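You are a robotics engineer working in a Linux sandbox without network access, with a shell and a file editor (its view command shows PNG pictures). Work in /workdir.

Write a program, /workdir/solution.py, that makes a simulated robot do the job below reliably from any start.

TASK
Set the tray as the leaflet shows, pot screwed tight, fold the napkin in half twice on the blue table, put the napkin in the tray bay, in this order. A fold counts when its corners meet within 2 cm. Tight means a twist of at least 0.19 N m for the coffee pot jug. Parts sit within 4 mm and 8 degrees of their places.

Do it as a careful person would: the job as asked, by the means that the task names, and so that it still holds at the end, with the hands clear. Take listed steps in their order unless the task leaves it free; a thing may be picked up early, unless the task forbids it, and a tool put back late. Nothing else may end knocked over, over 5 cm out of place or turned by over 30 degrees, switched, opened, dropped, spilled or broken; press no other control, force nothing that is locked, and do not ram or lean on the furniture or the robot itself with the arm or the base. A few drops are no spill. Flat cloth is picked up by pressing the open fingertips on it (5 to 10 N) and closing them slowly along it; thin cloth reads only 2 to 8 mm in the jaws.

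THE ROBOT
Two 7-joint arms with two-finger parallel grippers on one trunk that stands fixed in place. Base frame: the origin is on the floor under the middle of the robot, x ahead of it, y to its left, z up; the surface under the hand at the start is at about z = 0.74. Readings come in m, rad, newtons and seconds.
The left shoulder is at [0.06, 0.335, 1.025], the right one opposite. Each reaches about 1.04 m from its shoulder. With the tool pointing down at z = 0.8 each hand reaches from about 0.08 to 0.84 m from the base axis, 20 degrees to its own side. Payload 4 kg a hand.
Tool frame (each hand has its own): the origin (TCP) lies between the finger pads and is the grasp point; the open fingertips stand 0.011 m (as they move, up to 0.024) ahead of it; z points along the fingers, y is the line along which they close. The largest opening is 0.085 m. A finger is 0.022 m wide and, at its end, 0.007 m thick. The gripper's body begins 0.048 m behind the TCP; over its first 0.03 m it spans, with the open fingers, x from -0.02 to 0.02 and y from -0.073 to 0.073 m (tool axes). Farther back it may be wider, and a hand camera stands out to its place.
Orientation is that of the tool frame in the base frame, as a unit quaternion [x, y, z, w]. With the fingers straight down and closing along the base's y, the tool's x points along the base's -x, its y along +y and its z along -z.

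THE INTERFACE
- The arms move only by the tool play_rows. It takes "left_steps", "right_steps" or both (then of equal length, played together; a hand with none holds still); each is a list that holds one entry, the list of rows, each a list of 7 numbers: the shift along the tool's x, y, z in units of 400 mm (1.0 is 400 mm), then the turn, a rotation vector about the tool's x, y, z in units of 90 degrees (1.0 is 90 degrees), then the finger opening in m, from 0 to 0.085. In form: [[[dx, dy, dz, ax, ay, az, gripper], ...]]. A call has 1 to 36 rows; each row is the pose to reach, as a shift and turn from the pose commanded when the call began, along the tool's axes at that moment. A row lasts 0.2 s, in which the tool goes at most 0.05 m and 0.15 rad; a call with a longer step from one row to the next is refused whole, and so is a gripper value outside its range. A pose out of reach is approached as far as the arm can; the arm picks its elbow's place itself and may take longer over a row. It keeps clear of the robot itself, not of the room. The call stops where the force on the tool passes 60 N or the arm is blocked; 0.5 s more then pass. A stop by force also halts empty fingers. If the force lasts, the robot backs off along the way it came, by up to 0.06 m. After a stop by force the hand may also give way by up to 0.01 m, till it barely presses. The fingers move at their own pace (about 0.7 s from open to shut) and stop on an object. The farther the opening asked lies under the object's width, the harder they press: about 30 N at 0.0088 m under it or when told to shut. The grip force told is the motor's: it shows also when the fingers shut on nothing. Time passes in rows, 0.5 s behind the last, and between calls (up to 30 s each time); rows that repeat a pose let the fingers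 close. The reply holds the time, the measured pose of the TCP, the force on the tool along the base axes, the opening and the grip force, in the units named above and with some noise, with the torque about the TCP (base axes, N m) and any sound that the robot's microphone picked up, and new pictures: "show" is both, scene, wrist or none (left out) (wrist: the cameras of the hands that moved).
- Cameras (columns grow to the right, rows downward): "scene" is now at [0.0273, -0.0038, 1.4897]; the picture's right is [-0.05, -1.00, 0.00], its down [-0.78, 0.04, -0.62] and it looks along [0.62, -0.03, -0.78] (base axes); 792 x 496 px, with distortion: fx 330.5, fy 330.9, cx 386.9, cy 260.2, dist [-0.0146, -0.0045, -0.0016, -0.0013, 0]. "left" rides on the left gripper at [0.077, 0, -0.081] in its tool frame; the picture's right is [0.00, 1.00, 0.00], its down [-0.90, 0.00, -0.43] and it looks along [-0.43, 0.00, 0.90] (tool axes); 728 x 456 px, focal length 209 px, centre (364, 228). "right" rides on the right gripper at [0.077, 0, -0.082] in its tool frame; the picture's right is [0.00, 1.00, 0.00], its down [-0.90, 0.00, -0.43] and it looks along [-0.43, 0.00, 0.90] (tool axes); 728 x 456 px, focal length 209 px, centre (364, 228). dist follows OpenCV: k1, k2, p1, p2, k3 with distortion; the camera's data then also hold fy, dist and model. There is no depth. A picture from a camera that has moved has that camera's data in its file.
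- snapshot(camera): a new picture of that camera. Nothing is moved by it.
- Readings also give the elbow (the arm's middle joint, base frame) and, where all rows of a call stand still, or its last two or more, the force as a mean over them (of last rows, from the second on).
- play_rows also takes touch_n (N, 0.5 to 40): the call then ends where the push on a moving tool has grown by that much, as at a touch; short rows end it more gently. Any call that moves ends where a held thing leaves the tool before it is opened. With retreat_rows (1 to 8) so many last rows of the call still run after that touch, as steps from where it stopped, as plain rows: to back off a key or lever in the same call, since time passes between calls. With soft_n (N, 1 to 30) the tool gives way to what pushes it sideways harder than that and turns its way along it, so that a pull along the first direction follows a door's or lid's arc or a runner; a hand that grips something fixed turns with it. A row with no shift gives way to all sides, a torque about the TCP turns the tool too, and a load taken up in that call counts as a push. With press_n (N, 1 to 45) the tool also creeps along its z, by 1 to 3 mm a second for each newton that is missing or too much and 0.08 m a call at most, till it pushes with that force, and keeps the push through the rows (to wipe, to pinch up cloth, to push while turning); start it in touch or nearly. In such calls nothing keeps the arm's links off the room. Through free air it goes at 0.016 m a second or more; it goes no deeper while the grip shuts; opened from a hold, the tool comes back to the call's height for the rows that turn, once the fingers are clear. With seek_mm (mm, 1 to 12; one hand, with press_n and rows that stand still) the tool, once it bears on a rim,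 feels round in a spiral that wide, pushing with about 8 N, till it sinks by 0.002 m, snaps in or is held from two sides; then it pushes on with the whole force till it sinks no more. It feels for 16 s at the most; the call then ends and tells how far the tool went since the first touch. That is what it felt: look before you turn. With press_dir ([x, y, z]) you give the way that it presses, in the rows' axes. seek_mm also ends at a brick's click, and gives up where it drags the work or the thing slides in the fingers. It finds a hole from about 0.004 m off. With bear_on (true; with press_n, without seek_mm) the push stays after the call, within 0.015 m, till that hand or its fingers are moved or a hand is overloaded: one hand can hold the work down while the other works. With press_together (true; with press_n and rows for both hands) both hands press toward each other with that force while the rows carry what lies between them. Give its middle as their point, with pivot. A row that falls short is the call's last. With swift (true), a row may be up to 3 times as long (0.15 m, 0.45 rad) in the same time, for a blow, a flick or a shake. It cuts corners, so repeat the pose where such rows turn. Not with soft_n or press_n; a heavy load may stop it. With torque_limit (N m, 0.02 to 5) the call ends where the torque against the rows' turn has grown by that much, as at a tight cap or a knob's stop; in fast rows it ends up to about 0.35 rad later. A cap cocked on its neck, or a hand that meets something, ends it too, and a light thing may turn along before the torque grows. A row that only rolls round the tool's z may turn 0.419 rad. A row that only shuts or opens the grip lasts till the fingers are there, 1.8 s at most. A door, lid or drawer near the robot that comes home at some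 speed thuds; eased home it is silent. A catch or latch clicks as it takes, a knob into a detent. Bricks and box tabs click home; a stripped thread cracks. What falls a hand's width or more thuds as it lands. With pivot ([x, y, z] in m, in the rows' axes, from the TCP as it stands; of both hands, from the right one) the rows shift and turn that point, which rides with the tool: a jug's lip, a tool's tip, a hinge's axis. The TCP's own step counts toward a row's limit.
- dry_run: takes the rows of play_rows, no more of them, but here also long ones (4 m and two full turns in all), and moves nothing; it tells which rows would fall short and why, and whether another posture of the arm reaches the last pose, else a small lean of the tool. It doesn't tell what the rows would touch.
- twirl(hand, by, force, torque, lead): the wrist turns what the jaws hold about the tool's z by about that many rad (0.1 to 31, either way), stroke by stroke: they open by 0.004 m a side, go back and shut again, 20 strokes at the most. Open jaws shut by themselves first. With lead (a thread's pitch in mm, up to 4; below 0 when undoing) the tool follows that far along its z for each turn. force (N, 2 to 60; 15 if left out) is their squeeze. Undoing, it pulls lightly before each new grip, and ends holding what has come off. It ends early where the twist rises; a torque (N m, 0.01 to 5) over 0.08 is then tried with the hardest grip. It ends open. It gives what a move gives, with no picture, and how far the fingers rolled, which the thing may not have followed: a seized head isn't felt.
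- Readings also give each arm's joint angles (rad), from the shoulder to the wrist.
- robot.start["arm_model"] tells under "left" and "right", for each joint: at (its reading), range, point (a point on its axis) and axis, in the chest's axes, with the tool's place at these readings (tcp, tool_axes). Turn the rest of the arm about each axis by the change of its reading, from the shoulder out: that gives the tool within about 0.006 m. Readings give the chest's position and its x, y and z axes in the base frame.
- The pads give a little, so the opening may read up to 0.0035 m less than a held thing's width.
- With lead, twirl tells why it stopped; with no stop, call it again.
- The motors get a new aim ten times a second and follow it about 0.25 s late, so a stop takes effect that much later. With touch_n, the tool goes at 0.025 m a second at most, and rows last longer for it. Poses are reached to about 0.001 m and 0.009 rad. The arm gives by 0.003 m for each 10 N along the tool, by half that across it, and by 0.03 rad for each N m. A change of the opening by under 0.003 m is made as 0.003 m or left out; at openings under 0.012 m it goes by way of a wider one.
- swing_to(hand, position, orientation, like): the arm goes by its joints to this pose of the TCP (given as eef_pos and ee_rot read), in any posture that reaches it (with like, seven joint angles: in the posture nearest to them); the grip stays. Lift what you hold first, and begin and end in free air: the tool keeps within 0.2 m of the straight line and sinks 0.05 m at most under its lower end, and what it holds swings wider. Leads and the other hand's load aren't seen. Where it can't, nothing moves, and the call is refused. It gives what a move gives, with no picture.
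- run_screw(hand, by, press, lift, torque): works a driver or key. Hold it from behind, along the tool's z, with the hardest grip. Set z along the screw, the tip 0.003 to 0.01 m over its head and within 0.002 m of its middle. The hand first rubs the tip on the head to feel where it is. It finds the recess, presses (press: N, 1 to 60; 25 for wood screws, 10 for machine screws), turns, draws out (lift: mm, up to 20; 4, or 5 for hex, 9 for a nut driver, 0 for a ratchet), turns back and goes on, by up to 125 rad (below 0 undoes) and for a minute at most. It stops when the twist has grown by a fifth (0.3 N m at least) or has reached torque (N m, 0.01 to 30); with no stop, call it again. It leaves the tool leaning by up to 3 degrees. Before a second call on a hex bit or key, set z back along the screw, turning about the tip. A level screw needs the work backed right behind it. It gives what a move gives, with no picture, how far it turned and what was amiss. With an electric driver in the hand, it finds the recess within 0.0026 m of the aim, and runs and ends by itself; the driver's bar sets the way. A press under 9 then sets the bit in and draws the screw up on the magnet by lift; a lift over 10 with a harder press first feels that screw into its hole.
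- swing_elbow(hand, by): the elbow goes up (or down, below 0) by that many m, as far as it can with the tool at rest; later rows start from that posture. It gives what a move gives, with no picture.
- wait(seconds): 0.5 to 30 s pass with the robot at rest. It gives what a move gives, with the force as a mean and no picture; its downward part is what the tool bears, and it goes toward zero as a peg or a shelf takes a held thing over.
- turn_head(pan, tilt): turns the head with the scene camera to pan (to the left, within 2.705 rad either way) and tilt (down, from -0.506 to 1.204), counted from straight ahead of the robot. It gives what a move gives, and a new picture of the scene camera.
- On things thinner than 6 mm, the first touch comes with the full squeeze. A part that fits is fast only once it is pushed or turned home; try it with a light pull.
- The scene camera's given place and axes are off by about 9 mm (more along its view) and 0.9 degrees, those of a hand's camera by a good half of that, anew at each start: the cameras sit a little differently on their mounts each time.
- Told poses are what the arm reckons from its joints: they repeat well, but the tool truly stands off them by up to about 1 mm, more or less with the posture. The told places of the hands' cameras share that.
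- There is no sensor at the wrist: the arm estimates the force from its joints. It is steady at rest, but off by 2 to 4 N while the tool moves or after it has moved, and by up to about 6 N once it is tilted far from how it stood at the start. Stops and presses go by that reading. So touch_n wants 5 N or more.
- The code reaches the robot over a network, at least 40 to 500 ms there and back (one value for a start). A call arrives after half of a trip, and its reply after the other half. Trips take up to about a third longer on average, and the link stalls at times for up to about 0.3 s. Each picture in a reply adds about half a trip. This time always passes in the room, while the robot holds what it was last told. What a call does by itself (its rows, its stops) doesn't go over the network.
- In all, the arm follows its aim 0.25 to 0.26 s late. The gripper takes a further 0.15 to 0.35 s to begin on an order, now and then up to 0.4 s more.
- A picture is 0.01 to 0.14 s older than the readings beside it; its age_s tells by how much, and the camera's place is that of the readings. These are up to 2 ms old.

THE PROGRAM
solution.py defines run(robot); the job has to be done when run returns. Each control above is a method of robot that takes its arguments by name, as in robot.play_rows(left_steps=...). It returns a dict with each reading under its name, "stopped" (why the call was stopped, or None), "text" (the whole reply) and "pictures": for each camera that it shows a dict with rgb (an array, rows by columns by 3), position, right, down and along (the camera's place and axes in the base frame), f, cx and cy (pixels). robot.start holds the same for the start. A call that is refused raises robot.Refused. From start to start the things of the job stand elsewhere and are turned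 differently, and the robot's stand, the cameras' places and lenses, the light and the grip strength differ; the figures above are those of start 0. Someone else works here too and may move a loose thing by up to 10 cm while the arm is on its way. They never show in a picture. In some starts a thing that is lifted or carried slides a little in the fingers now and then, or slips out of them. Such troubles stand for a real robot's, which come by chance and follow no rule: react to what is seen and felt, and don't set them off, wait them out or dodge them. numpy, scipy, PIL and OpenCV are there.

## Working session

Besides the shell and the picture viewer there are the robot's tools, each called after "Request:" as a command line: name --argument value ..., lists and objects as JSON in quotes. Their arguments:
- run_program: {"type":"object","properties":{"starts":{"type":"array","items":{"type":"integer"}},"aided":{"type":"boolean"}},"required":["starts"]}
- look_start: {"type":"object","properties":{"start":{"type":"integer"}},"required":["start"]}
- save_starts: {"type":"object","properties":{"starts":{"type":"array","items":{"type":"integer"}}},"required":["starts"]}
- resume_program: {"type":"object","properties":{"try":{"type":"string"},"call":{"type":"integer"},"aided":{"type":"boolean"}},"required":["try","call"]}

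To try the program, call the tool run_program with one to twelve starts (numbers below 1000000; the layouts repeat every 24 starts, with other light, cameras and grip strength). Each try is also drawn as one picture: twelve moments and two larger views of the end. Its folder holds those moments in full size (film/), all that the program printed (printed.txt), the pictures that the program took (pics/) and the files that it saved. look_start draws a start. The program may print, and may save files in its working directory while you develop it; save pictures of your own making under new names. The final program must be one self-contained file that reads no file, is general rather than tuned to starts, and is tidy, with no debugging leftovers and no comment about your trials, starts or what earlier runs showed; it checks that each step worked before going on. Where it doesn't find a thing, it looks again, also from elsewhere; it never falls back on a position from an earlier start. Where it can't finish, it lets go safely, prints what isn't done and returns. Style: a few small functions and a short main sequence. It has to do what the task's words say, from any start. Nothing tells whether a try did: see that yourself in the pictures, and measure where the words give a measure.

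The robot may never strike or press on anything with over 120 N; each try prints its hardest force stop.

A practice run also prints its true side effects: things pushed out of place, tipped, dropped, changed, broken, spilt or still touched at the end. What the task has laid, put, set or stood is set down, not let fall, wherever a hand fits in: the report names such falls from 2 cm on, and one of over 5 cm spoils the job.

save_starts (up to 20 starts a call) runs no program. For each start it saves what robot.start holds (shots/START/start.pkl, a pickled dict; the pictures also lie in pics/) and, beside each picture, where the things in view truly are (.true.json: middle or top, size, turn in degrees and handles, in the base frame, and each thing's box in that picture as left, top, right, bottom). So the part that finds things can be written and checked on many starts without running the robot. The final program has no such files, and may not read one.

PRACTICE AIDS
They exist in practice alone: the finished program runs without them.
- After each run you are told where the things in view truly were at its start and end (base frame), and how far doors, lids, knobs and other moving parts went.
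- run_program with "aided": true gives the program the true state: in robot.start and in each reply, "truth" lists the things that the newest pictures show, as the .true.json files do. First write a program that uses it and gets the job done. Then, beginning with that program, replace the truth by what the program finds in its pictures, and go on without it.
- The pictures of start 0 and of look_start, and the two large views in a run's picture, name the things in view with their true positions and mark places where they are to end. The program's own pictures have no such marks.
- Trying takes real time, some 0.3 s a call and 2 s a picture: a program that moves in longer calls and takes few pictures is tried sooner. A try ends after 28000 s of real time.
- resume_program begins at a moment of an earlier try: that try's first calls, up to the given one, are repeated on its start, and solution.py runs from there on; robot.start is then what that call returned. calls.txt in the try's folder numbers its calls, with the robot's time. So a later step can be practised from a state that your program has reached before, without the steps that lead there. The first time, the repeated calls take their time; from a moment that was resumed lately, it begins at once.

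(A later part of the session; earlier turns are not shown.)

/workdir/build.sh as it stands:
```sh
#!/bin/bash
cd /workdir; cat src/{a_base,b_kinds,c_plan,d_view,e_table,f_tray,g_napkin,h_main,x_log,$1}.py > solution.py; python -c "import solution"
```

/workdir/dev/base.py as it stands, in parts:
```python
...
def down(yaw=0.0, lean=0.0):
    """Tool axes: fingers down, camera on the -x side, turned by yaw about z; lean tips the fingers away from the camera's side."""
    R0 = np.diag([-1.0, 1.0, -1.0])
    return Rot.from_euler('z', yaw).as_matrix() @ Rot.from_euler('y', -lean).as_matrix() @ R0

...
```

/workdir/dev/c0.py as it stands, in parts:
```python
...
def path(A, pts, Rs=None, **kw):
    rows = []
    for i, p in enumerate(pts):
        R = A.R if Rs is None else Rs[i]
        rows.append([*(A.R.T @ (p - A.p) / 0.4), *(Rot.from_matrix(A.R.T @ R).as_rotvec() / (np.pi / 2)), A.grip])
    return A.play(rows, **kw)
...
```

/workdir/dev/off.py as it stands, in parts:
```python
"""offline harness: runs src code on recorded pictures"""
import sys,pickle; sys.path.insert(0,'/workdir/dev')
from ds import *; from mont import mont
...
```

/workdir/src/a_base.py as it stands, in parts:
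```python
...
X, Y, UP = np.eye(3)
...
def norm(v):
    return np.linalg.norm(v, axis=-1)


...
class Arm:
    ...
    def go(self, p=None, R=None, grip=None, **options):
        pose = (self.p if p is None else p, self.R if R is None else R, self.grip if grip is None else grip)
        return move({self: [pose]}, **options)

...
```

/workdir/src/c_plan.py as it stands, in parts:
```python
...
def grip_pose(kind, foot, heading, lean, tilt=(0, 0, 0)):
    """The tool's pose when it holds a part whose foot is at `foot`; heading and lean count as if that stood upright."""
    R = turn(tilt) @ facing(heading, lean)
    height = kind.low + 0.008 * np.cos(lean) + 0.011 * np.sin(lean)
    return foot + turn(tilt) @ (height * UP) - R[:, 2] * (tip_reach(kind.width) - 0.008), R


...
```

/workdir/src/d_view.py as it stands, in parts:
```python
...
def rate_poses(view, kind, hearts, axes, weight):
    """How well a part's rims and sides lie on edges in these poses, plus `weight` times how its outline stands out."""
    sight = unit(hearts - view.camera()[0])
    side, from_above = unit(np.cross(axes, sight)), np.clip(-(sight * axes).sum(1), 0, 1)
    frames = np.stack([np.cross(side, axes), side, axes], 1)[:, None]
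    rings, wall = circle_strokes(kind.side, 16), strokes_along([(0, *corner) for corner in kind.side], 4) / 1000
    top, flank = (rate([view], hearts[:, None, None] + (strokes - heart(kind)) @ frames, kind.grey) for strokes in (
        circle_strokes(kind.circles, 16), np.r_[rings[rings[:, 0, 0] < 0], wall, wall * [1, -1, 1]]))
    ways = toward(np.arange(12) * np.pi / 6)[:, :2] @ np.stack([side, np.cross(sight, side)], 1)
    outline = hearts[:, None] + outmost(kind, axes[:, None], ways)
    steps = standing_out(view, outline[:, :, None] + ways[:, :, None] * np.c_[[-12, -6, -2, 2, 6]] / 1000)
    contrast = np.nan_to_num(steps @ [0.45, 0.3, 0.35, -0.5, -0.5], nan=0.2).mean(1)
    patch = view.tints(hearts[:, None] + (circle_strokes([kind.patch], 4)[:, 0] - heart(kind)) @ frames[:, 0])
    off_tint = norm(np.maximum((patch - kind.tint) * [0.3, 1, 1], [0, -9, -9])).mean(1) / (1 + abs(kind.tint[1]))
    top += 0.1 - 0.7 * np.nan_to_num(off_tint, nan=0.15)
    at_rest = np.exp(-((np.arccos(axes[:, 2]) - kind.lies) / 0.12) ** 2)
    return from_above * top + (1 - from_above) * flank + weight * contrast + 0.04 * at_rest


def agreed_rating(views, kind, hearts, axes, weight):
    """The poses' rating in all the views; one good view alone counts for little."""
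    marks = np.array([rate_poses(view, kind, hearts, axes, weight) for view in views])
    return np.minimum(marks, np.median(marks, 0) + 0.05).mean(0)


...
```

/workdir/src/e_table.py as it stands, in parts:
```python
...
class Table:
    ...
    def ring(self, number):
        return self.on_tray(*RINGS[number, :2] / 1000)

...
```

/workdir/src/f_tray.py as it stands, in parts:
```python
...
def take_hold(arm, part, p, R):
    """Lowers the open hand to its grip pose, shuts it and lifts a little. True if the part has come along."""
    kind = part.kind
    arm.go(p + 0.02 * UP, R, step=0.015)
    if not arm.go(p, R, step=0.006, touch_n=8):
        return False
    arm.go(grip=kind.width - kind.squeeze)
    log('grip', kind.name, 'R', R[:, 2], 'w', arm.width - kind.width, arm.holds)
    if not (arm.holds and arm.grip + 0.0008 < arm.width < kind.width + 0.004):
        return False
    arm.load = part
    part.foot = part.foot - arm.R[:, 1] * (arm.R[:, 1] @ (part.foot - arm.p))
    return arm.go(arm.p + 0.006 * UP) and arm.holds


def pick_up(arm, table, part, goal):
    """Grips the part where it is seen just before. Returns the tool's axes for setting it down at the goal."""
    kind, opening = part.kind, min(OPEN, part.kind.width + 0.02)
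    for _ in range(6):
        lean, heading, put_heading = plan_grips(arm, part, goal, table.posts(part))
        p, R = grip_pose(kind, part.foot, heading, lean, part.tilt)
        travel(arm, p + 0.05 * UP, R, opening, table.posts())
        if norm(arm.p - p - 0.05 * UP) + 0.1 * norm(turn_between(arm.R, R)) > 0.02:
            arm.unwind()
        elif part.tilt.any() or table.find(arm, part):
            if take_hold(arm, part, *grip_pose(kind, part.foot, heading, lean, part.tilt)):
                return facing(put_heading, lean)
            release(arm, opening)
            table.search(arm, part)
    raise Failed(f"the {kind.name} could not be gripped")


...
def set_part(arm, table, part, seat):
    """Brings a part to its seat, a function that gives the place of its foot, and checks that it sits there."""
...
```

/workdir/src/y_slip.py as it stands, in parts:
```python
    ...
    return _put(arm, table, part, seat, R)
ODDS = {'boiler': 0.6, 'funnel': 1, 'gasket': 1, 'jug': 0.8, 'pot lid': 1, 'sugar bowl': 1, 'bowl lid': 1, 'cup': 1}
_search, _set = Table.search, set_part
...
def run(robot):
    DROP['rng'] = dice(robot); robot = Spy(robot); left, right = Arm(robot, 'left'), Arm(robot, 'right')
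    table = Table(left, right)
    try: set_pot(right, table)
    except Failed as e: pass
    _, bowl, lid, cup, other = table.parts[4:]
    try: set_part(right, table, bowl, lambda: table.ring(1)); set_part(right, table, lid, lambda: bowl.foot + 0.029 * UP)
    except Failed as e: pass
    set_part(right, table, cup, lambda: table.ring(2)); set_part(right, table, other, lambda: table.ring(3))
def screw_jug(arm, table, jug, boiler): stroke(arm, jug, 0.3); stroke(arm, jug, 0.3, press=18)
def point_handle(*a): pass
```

Request:
run_program --starts '[1104,1106,1107,1109,1111,1113,1118,1123]' --aided true

```text
start 1104: the program ran to its end; ended at 638 s after 267 calls; force stops 0; side effects: none; picture: runs/056_start1104/film.png
truly, at the start (base frame, m): coffee pot boiler middle [0.812, 0.027, 0.772], turned -70.0 degrees; coffee funnel middle [0.53, -0.155, 0.779], turned -90.0 degrees; filter gasket middle [0.53, -0.225, 0.762], turned -90.0 degrees; coffee pot lid middle [0.706, 0.012, 0.757], turned -91.0 degrees; demitasse middle [0.522, -0.329, 0.762], turned 122.0 degrees; demitasse middle [0.596, -0.519, 0.762], turned -87.0 degrees; blue sugar bowl middle [0.537, 0.089, 0.758], turned -120.0 degrees; sugar bowl lid middle [0.626, 0.066, 0.755], turned -86.0 degrees; coffee pot jug middle [0.532, -0.05, 0.775], turned 90.0 degrees; napkin middle [0.713, 0.273, 0.74], its own corners [[0.57, 0.443, 0.741], [0.545, 0.141, 0.741], [0.847, 0.11, 0.741], [0.872, 0.411, 0.742]], 100% lying open; blue table top [0.815, 0.0, 0.74], turned -90.0 degrees; tray bay top [0.72, -0.332, 0.745], turned -90.0 degrees; funnel rest middle [0.53, -0.19, 0.759], turned -90.0 degrees; coffee tray middle [0.72, -0.25, 0.75], turned -90.0 degrees
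truly, at the end (base frame, m): coffee pot boiler middle [0.773, -0.112, 0.778], turned -143.0 degrees; coffee pot lid middle [0.773, -0.112, 0.889], turned -115.0 degrees; demitasse middle [0.659, -0.101, 0.768], turned 163.0 degrees; demitasse middle [0.657, -0.181, 0.768], turned -41.0 degrees; blue sugar bowl middle [0.787, -0.188, 0.764], turned -51.0 degrees; sugar bowl lid middle [0.67, -0.018, 0.754], turned 75.0 degrees; coffee pot jug middle [0.781, -0.106, 0.843], turned 34.0 degrees; napkin middle [0.713, 0.273, 0.74], its own corners [[0.57, 0.443, 0.741], [0.545, 0.141, 0.741], [0.847, 0.11, 0.741], [0.872, 0.411, 0.742]], 100% lying open; blue table top [0.815, 0.0, 0.74], turned -90.0 degrees; tray bay top [0.72, -0.332, 0.745], turned -90.0 degrees; coffee tray middle [0.72, -0.25, 0.75], turned -90.0 degrees; funnel rest middle [0.53, -0.19, 0.759], turned -90.0 degrees; coffee tray leaflet middle [1.025, -0.111, 0.873], turned -99.0 degrees
boiler D(10/11) ok|funnel D(83/83) ok|gasket D(25/24) ok|jug D(7/6) ok|pot lid D(10/10) ok|sugar bowl D(39/37) ok|bowl lid D(127/130) FAIL t it cannot be gripped|cup D(0/0) ok|cup D(0/0) ok|

start 1106: the program ran to its end; ended at 505 s after 252 calls; force stops 0; side effects: none; picture: runs/056_start1106/film.png
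truly, at the start (base frame, m): coffee pot boiler middle [0.703, 0.123, 0.772], turned -106.0 degrees; coffee funnel middle [0.445, -0.117, 0.765], turned -4.0 degrees; filter gasket middle [0.41, -0.194, 0.762], turned -89.0 degrees; coffee pot lid middle [0.6, 0.07, 0.757], turned -90.0 degrees; demitasse middle [0.424, -0.275, 0.762], turned -94.0 degrees; demitasse middle [0.419, -0.346, 0.762], turned -2.0 degrees; blue sugar bowl middle [0.447, 0.119, 0.758], turned -54.0 degrees; sugar bowl lid middle [0.522, 0.14, 0.755], turned -95.0 degrees; coffee pot jug middle [0.422, 0.011, 0.775], turned -155.0 degrees; napkin middle [0.539, 0.376, 0.74], its own corners [[0.402, 0.551, 0.741], [0.366, 0.251, 0.741], [0.667, 0.208, 0.741], [0.703, 0.508, 0.742]], 100% lying open; blue table top [0.715, 0.05, 0.74], turned -90.0 degrees; tray bay top [0.62, -0.282, 0.745], turned -90.0 degrees; funnel rest middle [0.41, -0.159, 0.759], turned -89.0 degrees; coffee tray middle [0.62, -0.2, 0.75], turned -90.0 degrees
truly, at the end (base frame, m): coffee pot boiler middle [0.673, -0.062, 0.778], turned 169.0 degrees; coffee funnel middle [0.673, -0.062, 0.787], turned 3.0 degrees; filter gasket middle [0.673, -0.061, 0.812], turned -82.0 degrees; coffee pot lid middle [0.672, -0.061, 0.889], turned -52.0 degrees; demitasse middle [0.559, -0.051, 0.768], turned -96.0 degrees; demitasse middle [0.559, -0.132, 0.768], turned 12.0 degrees; blue sugar bowl middle [0.619, -0.144, 0.77], turned 22.0 degrees; sugar bowl lid middle [0.522, 0.14, 0.755], turned -95.0 degrees; coffee pot jug middle [0.664, -0.057, 0.843], turned 152.0 degrees; napkin middle [0.539, 0.376, 0.74], its own corners [[0.402, 0.551, 0.741], [0.366, 0.251, 0.741], [0.667, 0.208, 0.741], [0.703, 0.508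, 0.742]], 100% lying open; blue table top [0.715, 0.05, 0.74], turned -90.0 degrees; tray bay top [0.62, -0.282, 0.745], turned -90.0 degrees; coffee tray middle [0.62, -0.2, 0.75], turned -90.0 degrees; funnel rest middle [0.41, -0.159, 0.759], turned -89.0 degrees; coffee tray leaflet middle [0.889, -0.183, 0.873], turned -89.0 degrees
boiler D(15/30) ok|funnel D(64/62) ok|gasket D(0/0) ok|jug  ok|pot lid D(0/0) ok|sugar bowl D(116/76) FAIL t it cannot be gripped|cup D(0/0) ok|cup D(0/0) ok|

start 1107: the program ran to its end; ended at 531 s after 260 calls; force stops 0; side effects: none; picture: runs/056_start1107/film.png
truly, at the start (base frame, m): coffee pot boiler middle [0.829, -0.126, 0.772], turned -115.0 degrees; coffee funnel middle [0.52, -0.388, 0.779], turned -96.0 degrees; filter gasket middle [0.512, -0.458, 0.762], turned -96.0 degrees; coffee pot lid middle [0.722, -0.093, 0.757], turned -93.0 degrees; demitasse middle [0.642, -0.683, 0.762], turned 11.0 degrees; demitasse middle [0.537, -0.553, 0.762], turned 161.0 degrees; blue sugar bowl middle [0.548, -0.074, 0.758], turned -85.0 degrees; sugar bowl lid middle [0.624, -0.128, 0.755], turned -107.0 degrees; coffee pot jug middle [0.529, -0.2, 0.775], turned 96.0 degrees; napkin middle [0.678, 0.186, 0.74], its own corners [[0.57, 0.38, 0.741], [0.487, 0.089, 0.741], [0.778, 0.0, 0.741], [0.86, 0.291, 0.742]], 100% lying open; blue table top [0.815, -0.15, 0.74], turned -90.0 degrees; tray bay top [0.72, -0.482, 0.745], turned -90.0 degrees; funnel rest middle [0.516, -0.423, 0.759], turned -96.0 degrees; coffee tray middle [0.72, -0.4, 0.75], turned -90.0 degrees
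truly, at the end (base frame, m): coffee pot boiler middle [0.773, -0.262, 0.778], turned -128.0 degrees; coffee pot lid middle [0.772, -0.262, 0.889], turned -167.0 degrees; demitasse middle [0.657, -0.332, 0.768], turned 37.0 degrees; demitasse middle [0.658, -0.25, 0.768], turned 101.0 degrees; blue sugar bowl middle [0.785, -0.337, 0.764], turned 17.0 degrees; sugar bowl lid middle [0.786, -0.337, 0.79], turned -69.0 degrees; coffee pot jug middle [0.782, -0.258, 0.843], turned 26.0 degrees; napkin middle [0.678, 0.186, 0.74], its own corners [[0.57, 0.38, 0.741], [0.487, 0.089, 0.741], [0.778, 0.0, 0.741], [0.86, 0.291, 0.742]], 100% lying open; blue table top [0.815, -0.15, 0.74], turned -90.0 degrees; tray bay top [0.72, -0.482, 0.745], turned -90.0 degrees; coffee tray middle [0.72, -0.4, 0.75], turned -90.0 degrees; funnel rest middle [0.516, -0.423, 0.759], turned -96.0 degrees; coffee tray leaflet middle [0.999, -0.43, 0.873], turned -102.0 degrees
boiler  ok|funnel D(0/0) ok|gasket D(0/0) ok|jug D(0/0) ok|pot lid D(33/33) ok|sugar bowl D(28/31) ok|bowl lid D(0/0) ok|cup D(76/74) ok|cup D(0/0) ok|

start 1109: the program ran to its end; ended at 694 s after 293 calls; force stops 0; side effects: none; picture: runs/056_start1109/film.png
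truly, at the start (base frame, m): coffee pot boiler middle [0.7, -0.075, 0.772], turned -90.0 degrees; coffee funnel middle [0.425, -0.244, 0.779], turned -86.0 degrees; filter gasket middle [0.43, -0.314, 0.762], turned -86.0 degrees; coffee pot lid middle [0.603, -0.097, 0.757], turned -91.0 degrees; demitasse middle [0.455, -0.478, 0.762], turned -108.0 degrees; demitasse middle [0.472, -0.63, 0.762], turned 56.0 degrees; blue sugar bowl middle [0.847, -0.047, 0.758], turned 162.0 degrees; sugar bowl lid middle [0.548, -0.012, 0.755], turned -84.0 degrees; coffee pot jug middle [0.41, -0.106, 0.775], turned 100.0 degrees; napkin middle [0.571, 0.205, 0.74], its own corners [[0.374, 0.306, 0.741], [0.467, 0.019, 0.741], [0.758, 0.107, 0.741], [0.664, 0.394, 0.742]], 100% lying open; blue table top [0.715, -0.1, 0.74], turned -90.0 degrees; tray bay top [0.62, -0.432, 0.745], turned -90.0 degrees; coffee tray middle [0.62, -0.35, 0.75], turned -90.0 degrees; funnel rest middle [0.427, -0.279, 0.759], turned -86.0 degrees; coffee tray leaflet middle [0.889, -0.34, 0.873], turned -96.0 degrees
truly, at the end (base frame, m): coffee pot boiler middle [0.672, -0.213, 0.778], turned -96.0 degrees; coffee pot lid middle [0.673, -0.212, 0.889], turned -32.0 degrees; demitasse middle [0.558, -0.202, 0.768], turned 21.0 degrees; demitasse middle [0.558, -0.282, 0.768], turned 90.0 degrees; blue sugar bowl middle [0.771, -0.22, 0.758], turned 66.0 degrees; sugar bowl lid middle [0.548, -0.012, 0.755], turned -84.0 degrees; coffee pot jug middle [0.68, -0.219, 0.843], turned -38.0 degrees; napkin middle [0.571, 0.205, 0.74], its own corners [[0.374, 0.306, 0.741], [0.467, 0.019, 0.741], [0.758, 0.107, 0.741], [0.664, 0.394, 0.742]], 100% lying open; blue table top [0.715, -0.1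, 0.74], turned -90.0 degrees; tray bay top [0.62, -0.432, 0.745], turned -90.0 degrees; coffee tray middle [0.62, -0.35, 0.75], turned -90.0 degrees; funnel rest middle [0.427, -0.279, 0.759], turned -86.0 degrees; coffee tray leaflet middle [0.895, -0.377, 0.873], turned -96.0 degrees
boiler D(0/0) ok|funnel D(0/0) ok|gasket D(0/0) ok|jug D(29/29)(22/22) ok|pot lid D(0/0) ok|sugar bowl D(0/0) FAIL l could not be gripped|cup (0/0)D(74/73) ok|cup D(0/0)(0/2) ok|

start 1111: the program ran to its end; ended at 1056 s after 413 calls; force stops 0; side effects: cafe funnel on the floor; picture: runs/056_start1111/film.png
truly, at the start (base frame, m): coffee pot boiler middle [0.771, 0.101, 0.772], turned 6.0 degrees; coffee funnel middle [0.436, -0.121, 0.765], turned -21.0 degrees; filter gasket middle [0.486, -0.186, 0.762], turned -90.0 degrees; coffee pot lid middle [0.616, 0.077, 0.757], turned -95.0 degrees; demitasse middle [0.485, -0.318, 0.762], turned -1.0 degrees; demitasse middle [0.556, -0.485, 0.762], turned -76.0 degrees; blue sugar bowl middle [0.444, 0.143, 0.758], turned 109.0 degrees; sugar bowl lid middle [0.538, 0.146, 0.755], turned -93.0 degrees; coffee pot jug middle [0.495, 0.015, 0.775], turned 93.0 degrees; napkin middle [0.647, 0.371, 0.74], its own corners [[0.46, 0.49, 0.741], [0.526, 0.195, 0.741], [0.824, 0.256, 0.741], [0.758, 0.551, 0.742]], 100% lying open; blue table top [0.765, 0.05, 0.74], turned -90.0 degrees; tray bay top [0.67, -0.282, 0.745], turned -90.0 degrees; funnel rest middle [0.486, -0.151, 0.759], turned -90.0 degrees; coffee tray middle [0.67, -0.2, 0.75], turned -90.0 degrees
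truly, at the end (base frame, m): coffee pot boiler middle [0.723, -0.062, 0.778], turned -72.0 degrees; coffee funnel middle [0.477, 0.468, 0.017], turned 95.0 degrees; filter gasket middle [0.685, -0.128, 0.749], turned -116.0 degrees; coffee pot lid middle [0.722, -0.062, 0.889], turned -106.0 degrees; demitasse middle [0.608, -0.052, 0.768], turned 24.0 degrees; demitasse middle [0.608, -0.132, 0.768], turned -24.0 degrees; blue sugar bowl middle [0.736, -0.136, 0.764], turned -117.0 degrees; sugar bowl lid middle [0.737, -0.136, 0.79], turned -99.0 degrees; coffee pot jug middle [0.717, -0.054, 0.843], turned 129.0 degrees; napkin middle [0.647, 0.371, 0.74], its own corners [[0.46, 0.49, 0.741], [0.526, 0.195, 0.741], [0.824, 0.256, 0.741], [0.758, 0.551, 0.742]], 100% lying open; blue table top [0.765, 0.05, 0.74], turned -90.0 degrees; tray bay top [0.67, -0.282, 0.745], turned -90.0 degrees; coffee tray middle [0.67, -0.2, 0.75], turned -90.0 degrees; funnel rest middle [0.503, -0.143, 0.759], turned -98.0 degrees; coffee tray leaflet middle [0.986, -0.077, 0.873], turned -85.0 degrees
boiler (0/0)D(21/22) ok|funnel D(62/76)(60/76)(62/76)(63/76)(65/76)(57/76)(57/76) FAIL l could not be gripped|gasket (0/0)D(0/0)(0/0)(0/0)(0/0)(0/0)(0/0)(0/0) FAIL t could not be gripped|jug D(14/14) ok|pot lid D(0/0) ok|sugar bowl D(0/0) ok|bowl lid D(9/10) ok|cup D(0/0) ok|cup D(0/0) ok|

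start 1113: the program ran to its end; ended at 739 s after 308 calls; force stops 0; side effects: none; picture: runs/056_start1113/film.png
truly, at the start (base frame, m): coffee pot boiler middle [0.831, 0.083, 0.772], turned 160.0 degrees; coffee funnel middle [0.455, -0.442, 0.765], turned -136.0 degrees; filter gasket middle [0.478, -0.179, 0.762], turned -86.0 degrees; coffee pot lid middle [0.708, 0.08, 0.757], turned -99.0 degrees; demitasse middle [0.455, -0.279, 0.762], turned -72.0 degrees; demitasse middle [0.503, -0.361, 0.762], turned -79.0 degrees; blue sugar bowl middle [0.556, 0.132, 0.758], turned -89.0 degrees; sugar bowl lid middle [0.607, 0.037, 0.755], turned 84.0 degrees; coffee pot jug middle [0.479, 0.002, 0.775], turned 90.0 degrees; napkin middle [0.669, 0.37, 0.74], its own corners [[0.477, 0.481, 0.741], [0.556, 0.189, 0.741], [0.85, 0.263, 0.741], [0.772, 0.554, 0.742]], 100% lying open; blue table top [0.765, 0.05, 0.74], turned -90.0 degrees; tray bay top [0.67, -0.282, 0.745], turned -90.0 degrees; funnel rest middle [0.476, -0.144, 0.759], turned -86.0 degrees; coffee tray middle [0.67, -0.2, 0.75], turned -90.0 degrees
truly, at the end (base frame, m): coffee pot boiler middle [0.721, -0.063, 0.778], turned 96.0 degrees; filter gasket middle [0.72, -0.063, 0.812], turned -73.0 degrees; coffee pot lid middle [0.72, -0.063, 0.889], turned -166.0 degrees; demitasse middle [0.608, -0.053, 0.768], turned 121.0 degrees; demitasse middle [0.607, -0.134, 0.768], turned -54.0 degrees; blue sugar bowl middle [0.736, -0.138, 0.764], turned -100.0 degrees; sugar bowl lid middle [0.737, -0.138, 0.79], turned 120.0 degrees; coffee pot jug middle [0.729, -0.057, 0.843], turned 37.0 degrees; napkin middle [0.669, 0.37, 0.74], its own corners [[0.477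, 0.481, 0.741], [0.556, 0.189, 0.741], [0.85, 0.263, 0.741], [0.772, 0.554, 0.742]], 100% lying open; blue table top [0.765, 0.05, 0.74], turned -90.0 degrees; tray bay top [0.671, -0.283, 0.745], turned -90.0 degrees; coffee tray middle [0.67, -0.201, 0.75], turned -90.0 degrees; funnel rest middle [0.472, -0.144, 0.759], turned -86.0 degrees; coffee tray leaflet middle [0.954, -0.218, 0.873], turned -97.0 degrees
boiler D(28/29) ok|funnel D(64/62) ok|gasket D(42/42) ok|jug D(0/0) ok|pot lid D(13/13) ok|sugar bowl D(0/0) ok|bowl lid (0/0)D(15/14) ok|cup D(76/67)(74/74) ok|cup D(0/0)(0/0) ok|

start 1118: the program ran to its end; ended at 686 s after 305 calls; force stops 0; side effects: none; picture: runs/056_start1118/film.png
truly, at the start (base frame, m): coffee pot boiler middle [0.797, 0.027, 0.772], turned -178.0 degrees; coffee funnel middle [0.476, -0.154, 0.779], turned -87.0 degrees; filter gasket middle [0.479, -0.224, 0.762], turned -87.0 degrees; coffee pot lid middle [0.689, 0.08, 0.757], turned -88.0 degrees; demitasse middle [0.458, -0.308, 0.762], turned -169.0 degrees; demitasse middle [0.508, -0.46, 0.762], turned -160.0 degrees; blue sugar bowl middle [0.565, 0.08, 0.758], turned -142.0 degrees; sugar bowl lid middle [0.658, -0.006, 0.755], turned -138.0 degrees; coffee pot jug middle [0.49, -0.045, 0.775], turned 90.0 degrees; napkin middle [0.573, 0.311, 0.74], its own corners [[0.416, 0.468, 0.741], [0.417, 0.165, 0.741], [0.721, 0.161, 0.741], [0.72, 0.462, 0.742]], 100% lying open; blue table top [0.765, 0.0, 0.74], turned -90.0 degrees; tray bay top [0.67, -0.332, 0.745], turned -90.0 degrees; funnel rest middle [0.477, -0.189, 0.759], turned -87.0 degrees; coffee tray middle [0.67, -0.25, 0.75], turned -90.0 degrees; coffee tray leaflet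 middle [0.958, -0.256, 0.873], turned -97.0 degrees
truly, at the end (base frame, m): coffee pot boiler middle [0.723, -0.111, 0.778], turned -178.0 degrees; coffee pot lid middle [0.722, -0.112, 0.889], turned -108.0 degrees; demitasse middle [0.609, -0.102, 0.768], turned -145.0 degrees; demitasse middle [0.608, -0.182, 0.768], turned -107.0 degrees; blue sugar bowl middle [0.737, -0.186, 0.764], turned -41.0 degrees; sugar bowl lid middle [0.737, -0.186, 0.79], turned 130.0 degrees; coffee pot jug middle [0.713, -0.116, 0.843], turned -155.0 degrees; napkin middle [0.573, 0.311, 0.74], its own corners [[0.416, 0.468, 0.741], [0.417, 0.165, 0.741], [0.721, 0.161, 0.741], [0.72, 0.462, 0.742]], 100% lying open; blue table top [0.765, 0.0, 0.74], turned -90.0 degrees; tray bay top [0.67, -0.332, 0.745], turned -90.0 degrees; coffee tray middle [0.67, -0.25, 0.75], turned -90.0 degrees; funnel rest middle [0.478, -0.189, 0.759], turned -87.0 degrees; coffee tray leaflet middle [0.958, -0.256, 0.873], turned -97.0 degrees
boiler D(0/0) ok|funnel D(0/0) ok|gasket D(53/54) ok|jug D(81/82)(75/76) ok|pot lid D(0/0) ok|sugar bowl D(7/12) ok|bowl lid D(42/43) ok|cup D(0/0) ok|cup D(0/0) ok|

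start 1123: the program ran to its end; ended at 784 s after 339 calls; force stops 0; side effects: none; picture: runs/056_start1123/film.png
truly, at the start (base frame, m): coffee pot boiler middle [0.836, -0.073, 0.772], turned -102.0 degrees; coffee funnel middle [0.496, -0.315, 0.779], turned -97.0 degrees; filter gasket middle [0.487, -0.384, 0.762], turned -97.0 degrees; coffee pot lid middle [0.714, -0.078, 0.757], turned -68.0 degrees; demitasse middle [0.477, -0.476, 0.762], turned 150.0 degrees; demitasse middle [0.616, -0.626, 0.762], turned 51.0 degrees; blue sugar bowl middle [0.471, -0.034, 0.758], turned -80.0 degrees; sugar bowl lid middle [0.579, -0.07, 0.755], turned -172.0 degrees; coffee pot jug middle [0.487, -0.141, 0.775], turned 89.0 degrees; napkin middle [0.606, 0.219, 0.74], its own corners [[0.447, 0.374, 0.741], [0.452, 0.071, 0.741], [0.755, 0.07, 0.741], [0.751, 0.372, 0.742]], 100% lying open; blue table top [0.765, -0.1, 0.74], turned -90.0 degrees; tray bay top [0.67, -0.432, 0.745], turned -90.0 degrees; funnel rest middle [0.491, -0.35, 0.759], turned -97.0 degrees; coffee tray middle [0.67, -0.35, 0.75], turned -90.0 degrees
truly, at the end (base frame, m): coffee pot boiler middle [0.722, -0.21, 0.778], turned -111.0 degrees; filter gasket middle [0.587, -0.362, 0.749], turned -102.0 degrees; coffee pot lid middle [0.722, -0.211, 0.889], turned -67.0 degrees; demitasse middle [0.609, -0.2, 0.768], turned -22.0 degrees; demitasse middle [0.608, -0.279, 0.768], turned 52.0 degrees; blue sugar bowl middle [0.735, -0.286, 0.764], turned 54.0 degrees; sugar bowl lid middle [0.736, -0.286, 0.79], turned 176.0 degrees; coffee pot jug middle [0.729, -0.218, 0.843], turned -48.0 degrees; napkin middle [0.606, 0.219, 0.74], its own corners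 [[0.447, 0.374, 0.741], [0.452, 0.071, 0.741], [0.755, 0.07, 0.741], [0.751, 0.372, 0.742]], 100% lying open; blue table top [0.765, -0.1, 0.74], turned -90.0 degrees; tray bay top [0.669, -0.43, 0.745], turned -90.0 degrees; coffee tray middle [0.669, -0.348, 0.75], turned -90.0 degrees; funnel rest middle [0.491, -0.35, 0.759], turned -97.0 degrees; coffee tray leaflet middle [0.99, -0.187, 0.873], turned -90.0 degrees
boiler D(0/0) ok|funnel D(63/62) ok|gasket D(0/0)(0/0)(0/0)(0/0)(0/0)(0/0)(0/0) FAIL t could not be gripped|jug D(42/41) ok|pot lid D(14/14) ok|sugar bowl D(0/0) ok|bowl lid D(0/0) ok|cup D(64/63) ok|cup D(0/0) ok|
```

```bash
cd /workdir; grep -h 'grip gasket' runs/056_start11{11,23}/log.txt | cut -c1-120; grep -A14 'DROPPED' runs/056_start1123/log.txt | grep -A12 'search gasket' | head -24 | cut -c1-200; echo; grep -h -B3 -A3 'grip funnel' runs/056_start1111/log.txt | cut -c1-200 | head -40; echo; grep -h 'sugar bowl\|NOT OK' runs/056_start1109/log.txt | cut -c1-200 | head -20
```

```text
417 grip gasket R [0.128 0.152 -0.98] w -0.0025 True
453 grip gasket R [0.034 0.196 -0.98] w -0.0036 True
486 grip gasket R [0.034 0.196 -0.98] w -0.0036 True
520 grip gasket R [0.034 0.196 -0.98] w -0.0032 True
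552 grip gasket R [0.034 0.196 -0.98] w -0.0048 False
582 grip gasket R [0.034 0.196 -0.98] w -0.0044 False
612 grip gasket R [0.034 0.196 -0.98] w -0.004 False
167 grip gasket R [0.172 0.099 -0.98] w -0.0024 True
226 grip gasket R [0.199 0 -0.98] w -0.0048 False
253 grip gasket R [0.199 0 -0.98] w -0.004 False
180   search gasket 0.9303 [0.587 -0.364 0.75 0 0.039 0]
180     ERR search gasket [-0.1 0.5 1.3] tilt 0 0 true-tray [-83 -15 0.5] tray [-1 1.8 0]
180 off gasket [-0.136 -0.153 -0.062]
194   fit gasket 0.5796
194     ERR find gasket [-0 0.4 1.3] tilt 0 0 true-tray [-83 -15 0.5] tray [-1 1.8 0]
207   search gasket 0.9931 [0.587 -0.364 0.75 -0.014 0.006 0]
207     ERR search gasket [-0.1 0.5 0.7] tilt 0 0 true-tray [-83 -15 0.5] tray [-1 1.8 0]
221   fit gasket 0.538
221     ERR find gasket [-0.1 0.2 0.7] tilt 0 0 true-tray [-83 -15 0.5] tray [-1 1.8 0]
226 grip gasket R [0.199 0 -0.98] w -0.0048 False
235   search gasket 0.9814 [0.587 -0.363 0.75 -0.01 0.011 0]
235     ERR search gasket [0.1 0.2 0.8] tilt 0 0 true-tray [-83 -14 0.5] tray [-1 0.8 0]
249   fit gasket 0.5329
249     ERR find gasket [0 -0.1 0.8] tilt 0 0 true-tray [-83 -14 0.5] tray [-1 0.8 0]
--
382 DROPPED
391   search jug 0.6519 [0.554 -0.138 0.789 -0.671 -0.293 0]
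391   handle 0.1776 0 83.19 [73.0]
391     ERR search jug [0.7 1.8 6.2] tilt 42 41 true-tray [-114.9 205.4 -0.5] tray [0 -0.2 0] handle 83 73
391 off jug [-0.158 0.049 -0.047]
416 grip jug R [0.215 -0.46 -0.862] w -0.0002 True
421   held jug 0.3928 [5.5 -10 0]
421     ERR find_held jug [-0.2 0.9 -0.9] tilt 0 1 true-tray [53.5 137.3 81.5] tray [0.6 0.7 0] handle -25 -19
425 down jug high 0.0021 F [0.8 -0.6 -1] True

127 off boiler [-0.4 -0 1]
131   fit funnel 0.5928
131     ERR find funnel [2.2 -0.6 -0.5] tilt 0 0 true-tray [-234 79 -5] tray [1 -0.8 0]
137 grip funnel R [0.172 0.099 -0.98] w -0.0004 True
140 DROPPED
150   search funnel 0.3096 [0.497 -0.098 0.774 -0.953 -0.528 0]
150     ERR search funnel [0.028 -0.579 0.749] tilt 62 76 true-tray [-193 668 -753] tray [1 -0.8 0]
150 off funnel [-0.208 -0.067 -0.009]
174 grip funnel R [0.339 -0.461 -0.82] w -0.0048 False
186   search funnel 0.3442 [0.502 -0.107 0.778 -0.734 -0.749 0]
186     ERR search funnel [0.036 -0.585 0.753] tilt 60 76 true-tray [-193 668 -753] tray [1 -0.8 0]
209 grip funnel R [0.315 -0.365 -0.876] w -0.0044 False
222   search funnel 0.3331 [0.508 -0.103 0.777 -0.791 -0.728 0]
222     ERR search funnel [0.041 -0.582 0.752] tilt 62 76 true-tray [-193 668 -753] tray [1 -0.8 0]
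243 grip funnel R [0.285 -0.267 -0.92] w -0.0048 False
256   search funnel 0.3277 [0.503 -0.102 0.765 -0.454 -1.003 0]
256     ERR search funnel [0.04 -0.576 0.74] tilt 63 76 true-tray [-193 668 -753] tray [1 -0.8 0]
289   search funnel 0.3215 [0.504 -0.099 0.764 -0.561 -0.978 0]
289     ERR search funnel [0.041 -0.575 0.74] tilt 65 76 true-tray [-193 668 -753] tray [1 -0.8 0]
323   search funnel 0.3223 [0.51 -0.104 0.769 0.77 0.631 0]
323     ERR search funnel [0.024 -0.561 0.743] tilt 57 76 true-tray [-193 668 -753] tray [1 -0.8 0]
346 grip funnel R [-0.354 0.44 -0.825] w -0.0048 False
358   search funnel 0.3427 [0.51 -0.1 0.771 0.712 0.706 0]
358     ERR search funnel [0.023 -0.558 0.745] tilt 57 76 true-tray [-193 668 -753] tray [1 -0.8 0]
358 FAILED the funnel could not be gripped

31   fit sugar bowl 0.3776
259 NOT OK right [-0.102 0.062 -0.042] [0.06 0.85 -0.69 1.4 0.71 1.19 0.13] stopped in row 7 (right hand): the held thing left the tool; the commanded pose is now the measured one
324 NOT OK right [-3 0.3 -14.2] [-0.03 0.95 -0.54 1.01 0.45 1.29 -0.18] None
393   fit sugar bowl 0.5846
393     ERR find sugar bowl [-0.4 -0.4 0] tilt 0 0 true-tray [227 303 -5.5] tray [0.5 0.2 0]
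398 grip sugar bowl R [0.531 0.193 -0.825] w -0.0007 True
414   search sugar bowl 0.8535 [0.771 -0.22 0.761 0.01 0.044 0]
414     ERR search sugar bowl [-0.1 -0.5 0.4] tilt 0 0 true-tray [151 130 -5.5] tray [0.5 0.2 0]
414 off sugar bowl [0.084 0.066 -0.005]
443 NOT OK right [1.8 -1.2 27.7] [-0.19 1.42 -1.33 0.32 0.8 1.58 1.41] None
445 NOT OK right [-0.005 0.002 -0.039] [-0.06 1.3 -1.29 0.02 0.76 1.81 1.48] None
456 NOT OK right [-0.004 -0.002 0.132] [-0.06 1.3 -1.3 0.02 0.78 1.82 1.46] None
457 NOT OK right [-0.002 0 -0.032] [-0.06 1.29 -1.3 0.02 0.78 1.82 1.45] None
469 NOT OK right [-0.005 -0.001 0.132] [-0.07 1.3 -1.29 0.06 0.77 1.8 1.45] None
470 NOT OK right [-0.001 -0 -0.032] [-0.06 1.29 -1.29 0.02 0.77 1.82 1.45] None
481 NOT OK right [-0.004 -0 0.132] [-0.08 1.3 -1.31 0.05 0.77 1.8 1.45] None
482 NOT OK right [-0.001 -0 -0.031] [-0.07 1.29 -1.3 0.02 0.77 1.82 1.46] None
493 NOT OK right [-0.004 -0.001 0.133] [-0.07 1.3 -1.29 0.05 0.77 1.8 1.45] None
494 NOT OK right [-0.001 0 -0.032] [-0.07 1.29 -1.29 0.03 0.77 1.82 1.45] None
506 NOT OK right [-0.005 -0.002 0.132] [-0.07 1.3 -1.3 0.03 0.78 1.81 1.46] None
```

```bash
cd /workdir; cat > /tmp/e.py <<'E'
import sys; sys.path.insert(0,'/workdir/dev'); from sub import *
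sub('f_tray','''    if not arm.go(p, R, step=0.006, touch_n=8):
        return False
    arm.go(grip=kind.width - kind.squeeze)
''','''    arm.go(p, R, step=0.006, touch_n=8)
    if norm(arm.p - p) > 0.005:
        return False
    arm.go(grip=kind.width - kind.squeeze)
''','''    """Grips the part where it is seen just before. Returns the tool's axes for setting it down at the goal."""
''','''    """Grips the part where it is seen just before, lower after each miss. Returns the axes for setting it down."""
''','''    for _ in range(6):
        lean, heading, put_heading''','''    for deeper in (0, 0.002, 0.003, 0.004, 0.002, 0):
        lean, heading, put_heading''','*grip_pose(kind, part.foot, heading, lean, part.tilt)):','*grip_pose(kind, part.foot - deeper * UP, heading, lean, part.tilt)):')
sub('d_view','''    at_rest = np.exp(-((np.arccos(axes[:, 2]) - kind.lies) / 0.12) ** 2)
    return from_above * top + (1 - from_above) * flank + weight * contrast + 0.04 * at_rest
''','''    return from_above * top + (1 - from_above) * flank + weight * contrast
''','''    """The poses' rating in all the views; one good view alone counts for little."""
    marks = np.array([rate_poses(view, kind, hearts, axes, weight) for view in views])
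    return np.minimum(marks, np.median(marks, 0) + 0.05).mean(0)
''','''    """The poses' rating in all the views, where one good view alone counts for little, and by how likely they are."""
    marks, tilts = np.array([rate_poses(view, kind, hearts, axes, weight) for view in views]), np.arccos(axes[:, 2])
    likely = 0.04 * np.exp(-((tilts - kind.lies) / 0.12) ** 2) - 0.3 * np.maximum(tilts - max(kind.lies, 1.3) - 0.25, 0)
    return np.minimum(marks, np.median(marks, 0) + 0.05).mean(0) + likely
''')
sub('y_slip',"ODDS = {'boiler': 0.6, 'funnel': 1, 'gasket': 1, 'jug': 0.8, 'pot lid': 1, 'sugar bowl': 1, 'bowl lid': 1, 'cup': 1}","ODDS = {'boiler': 0, 'funnel': 1, 'gasket': 1, 'jug': 0, 'pot lid': 0, 'sugar bowl': 1, 'bowl lid': 0, 'cup': 0}",
"    set_part(right, table, cup, lambda: table.ring(2)); set_part(right, table, other, lambda: table.ring(3))\n","")
E
python /tmp/e.py; ./build.sh y_slip; export OMP_NUM_THREADS=1 OPENBLAS_NUM_THREADS=1; (python dev/g1.py 0 e 'sugar bowl' funnel > /tmp/e0.txt 2>&1 & python dev/g1.py 1 e 'sugar bowl' funnel > /tmp/e1.txt 2>&1; wait); cat /tmp/e0.txt /tmp/e1.txt | sort -k2
```

```text
1038.22 funnel 180 BAD acc 0.39 14/-122 first [] 7s
1044.19 funnel 45 OK acc 0.73 0/2 first [2] 11s
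1037.19 funnel 62 BAD acc 0.47 6/-1 first [3] 10s
1032.23 funnel 62 OK acc 0.31 4/-0 first [17] 9s
60.2 funnel 62 OK acc 0.37 2/0 first [7] 8s
61.2 funnel 62 OK acc 0.39 4/2 first [4] 12s
62.1 funnel 62 OK acc 0.41 2/0 first [4] 11s
1033.19 funnel 62 OK acc 0.44 2/-1 first [2] 9s
65.2 funnel 62 OK acc 0.45 3/-1 first [4] 9s
63.2 funnel 62 OK acc 0.52 2/-0 first [4] 9s
2026.19 funnel 64 OK acc 0.37 1/-1 first [6] 10s
1040.22 funnel 77 BAD acc 0.40 13/-13 first [17] 11s
1032.108 sugar bowl 10 OK acc 0.70 2/6 first [0] 10s
63.8 sugar bowl 168 BAD acc 0.40 4/-80 first [] 12s
1039.43 sugar bowl 172 BAD REJ 0.22 119/-98 first [] 10s
64.8 sugar bowl 45 OK acc 0.62 1/-0 first [0] 11s
61.7 sugar bowl 76 BAD REJ 0.19 172/3 first [] 11s
65.9 sugar bowl 76 BAD acc 0.34 264/-68 first [] 10s
62.6 sugar bowl 76 OK acc 0.49 2/3 first [3] 12s
1040.51 sugar bowl 76 OK acc 0.53 2/3 first [3] 11s
```

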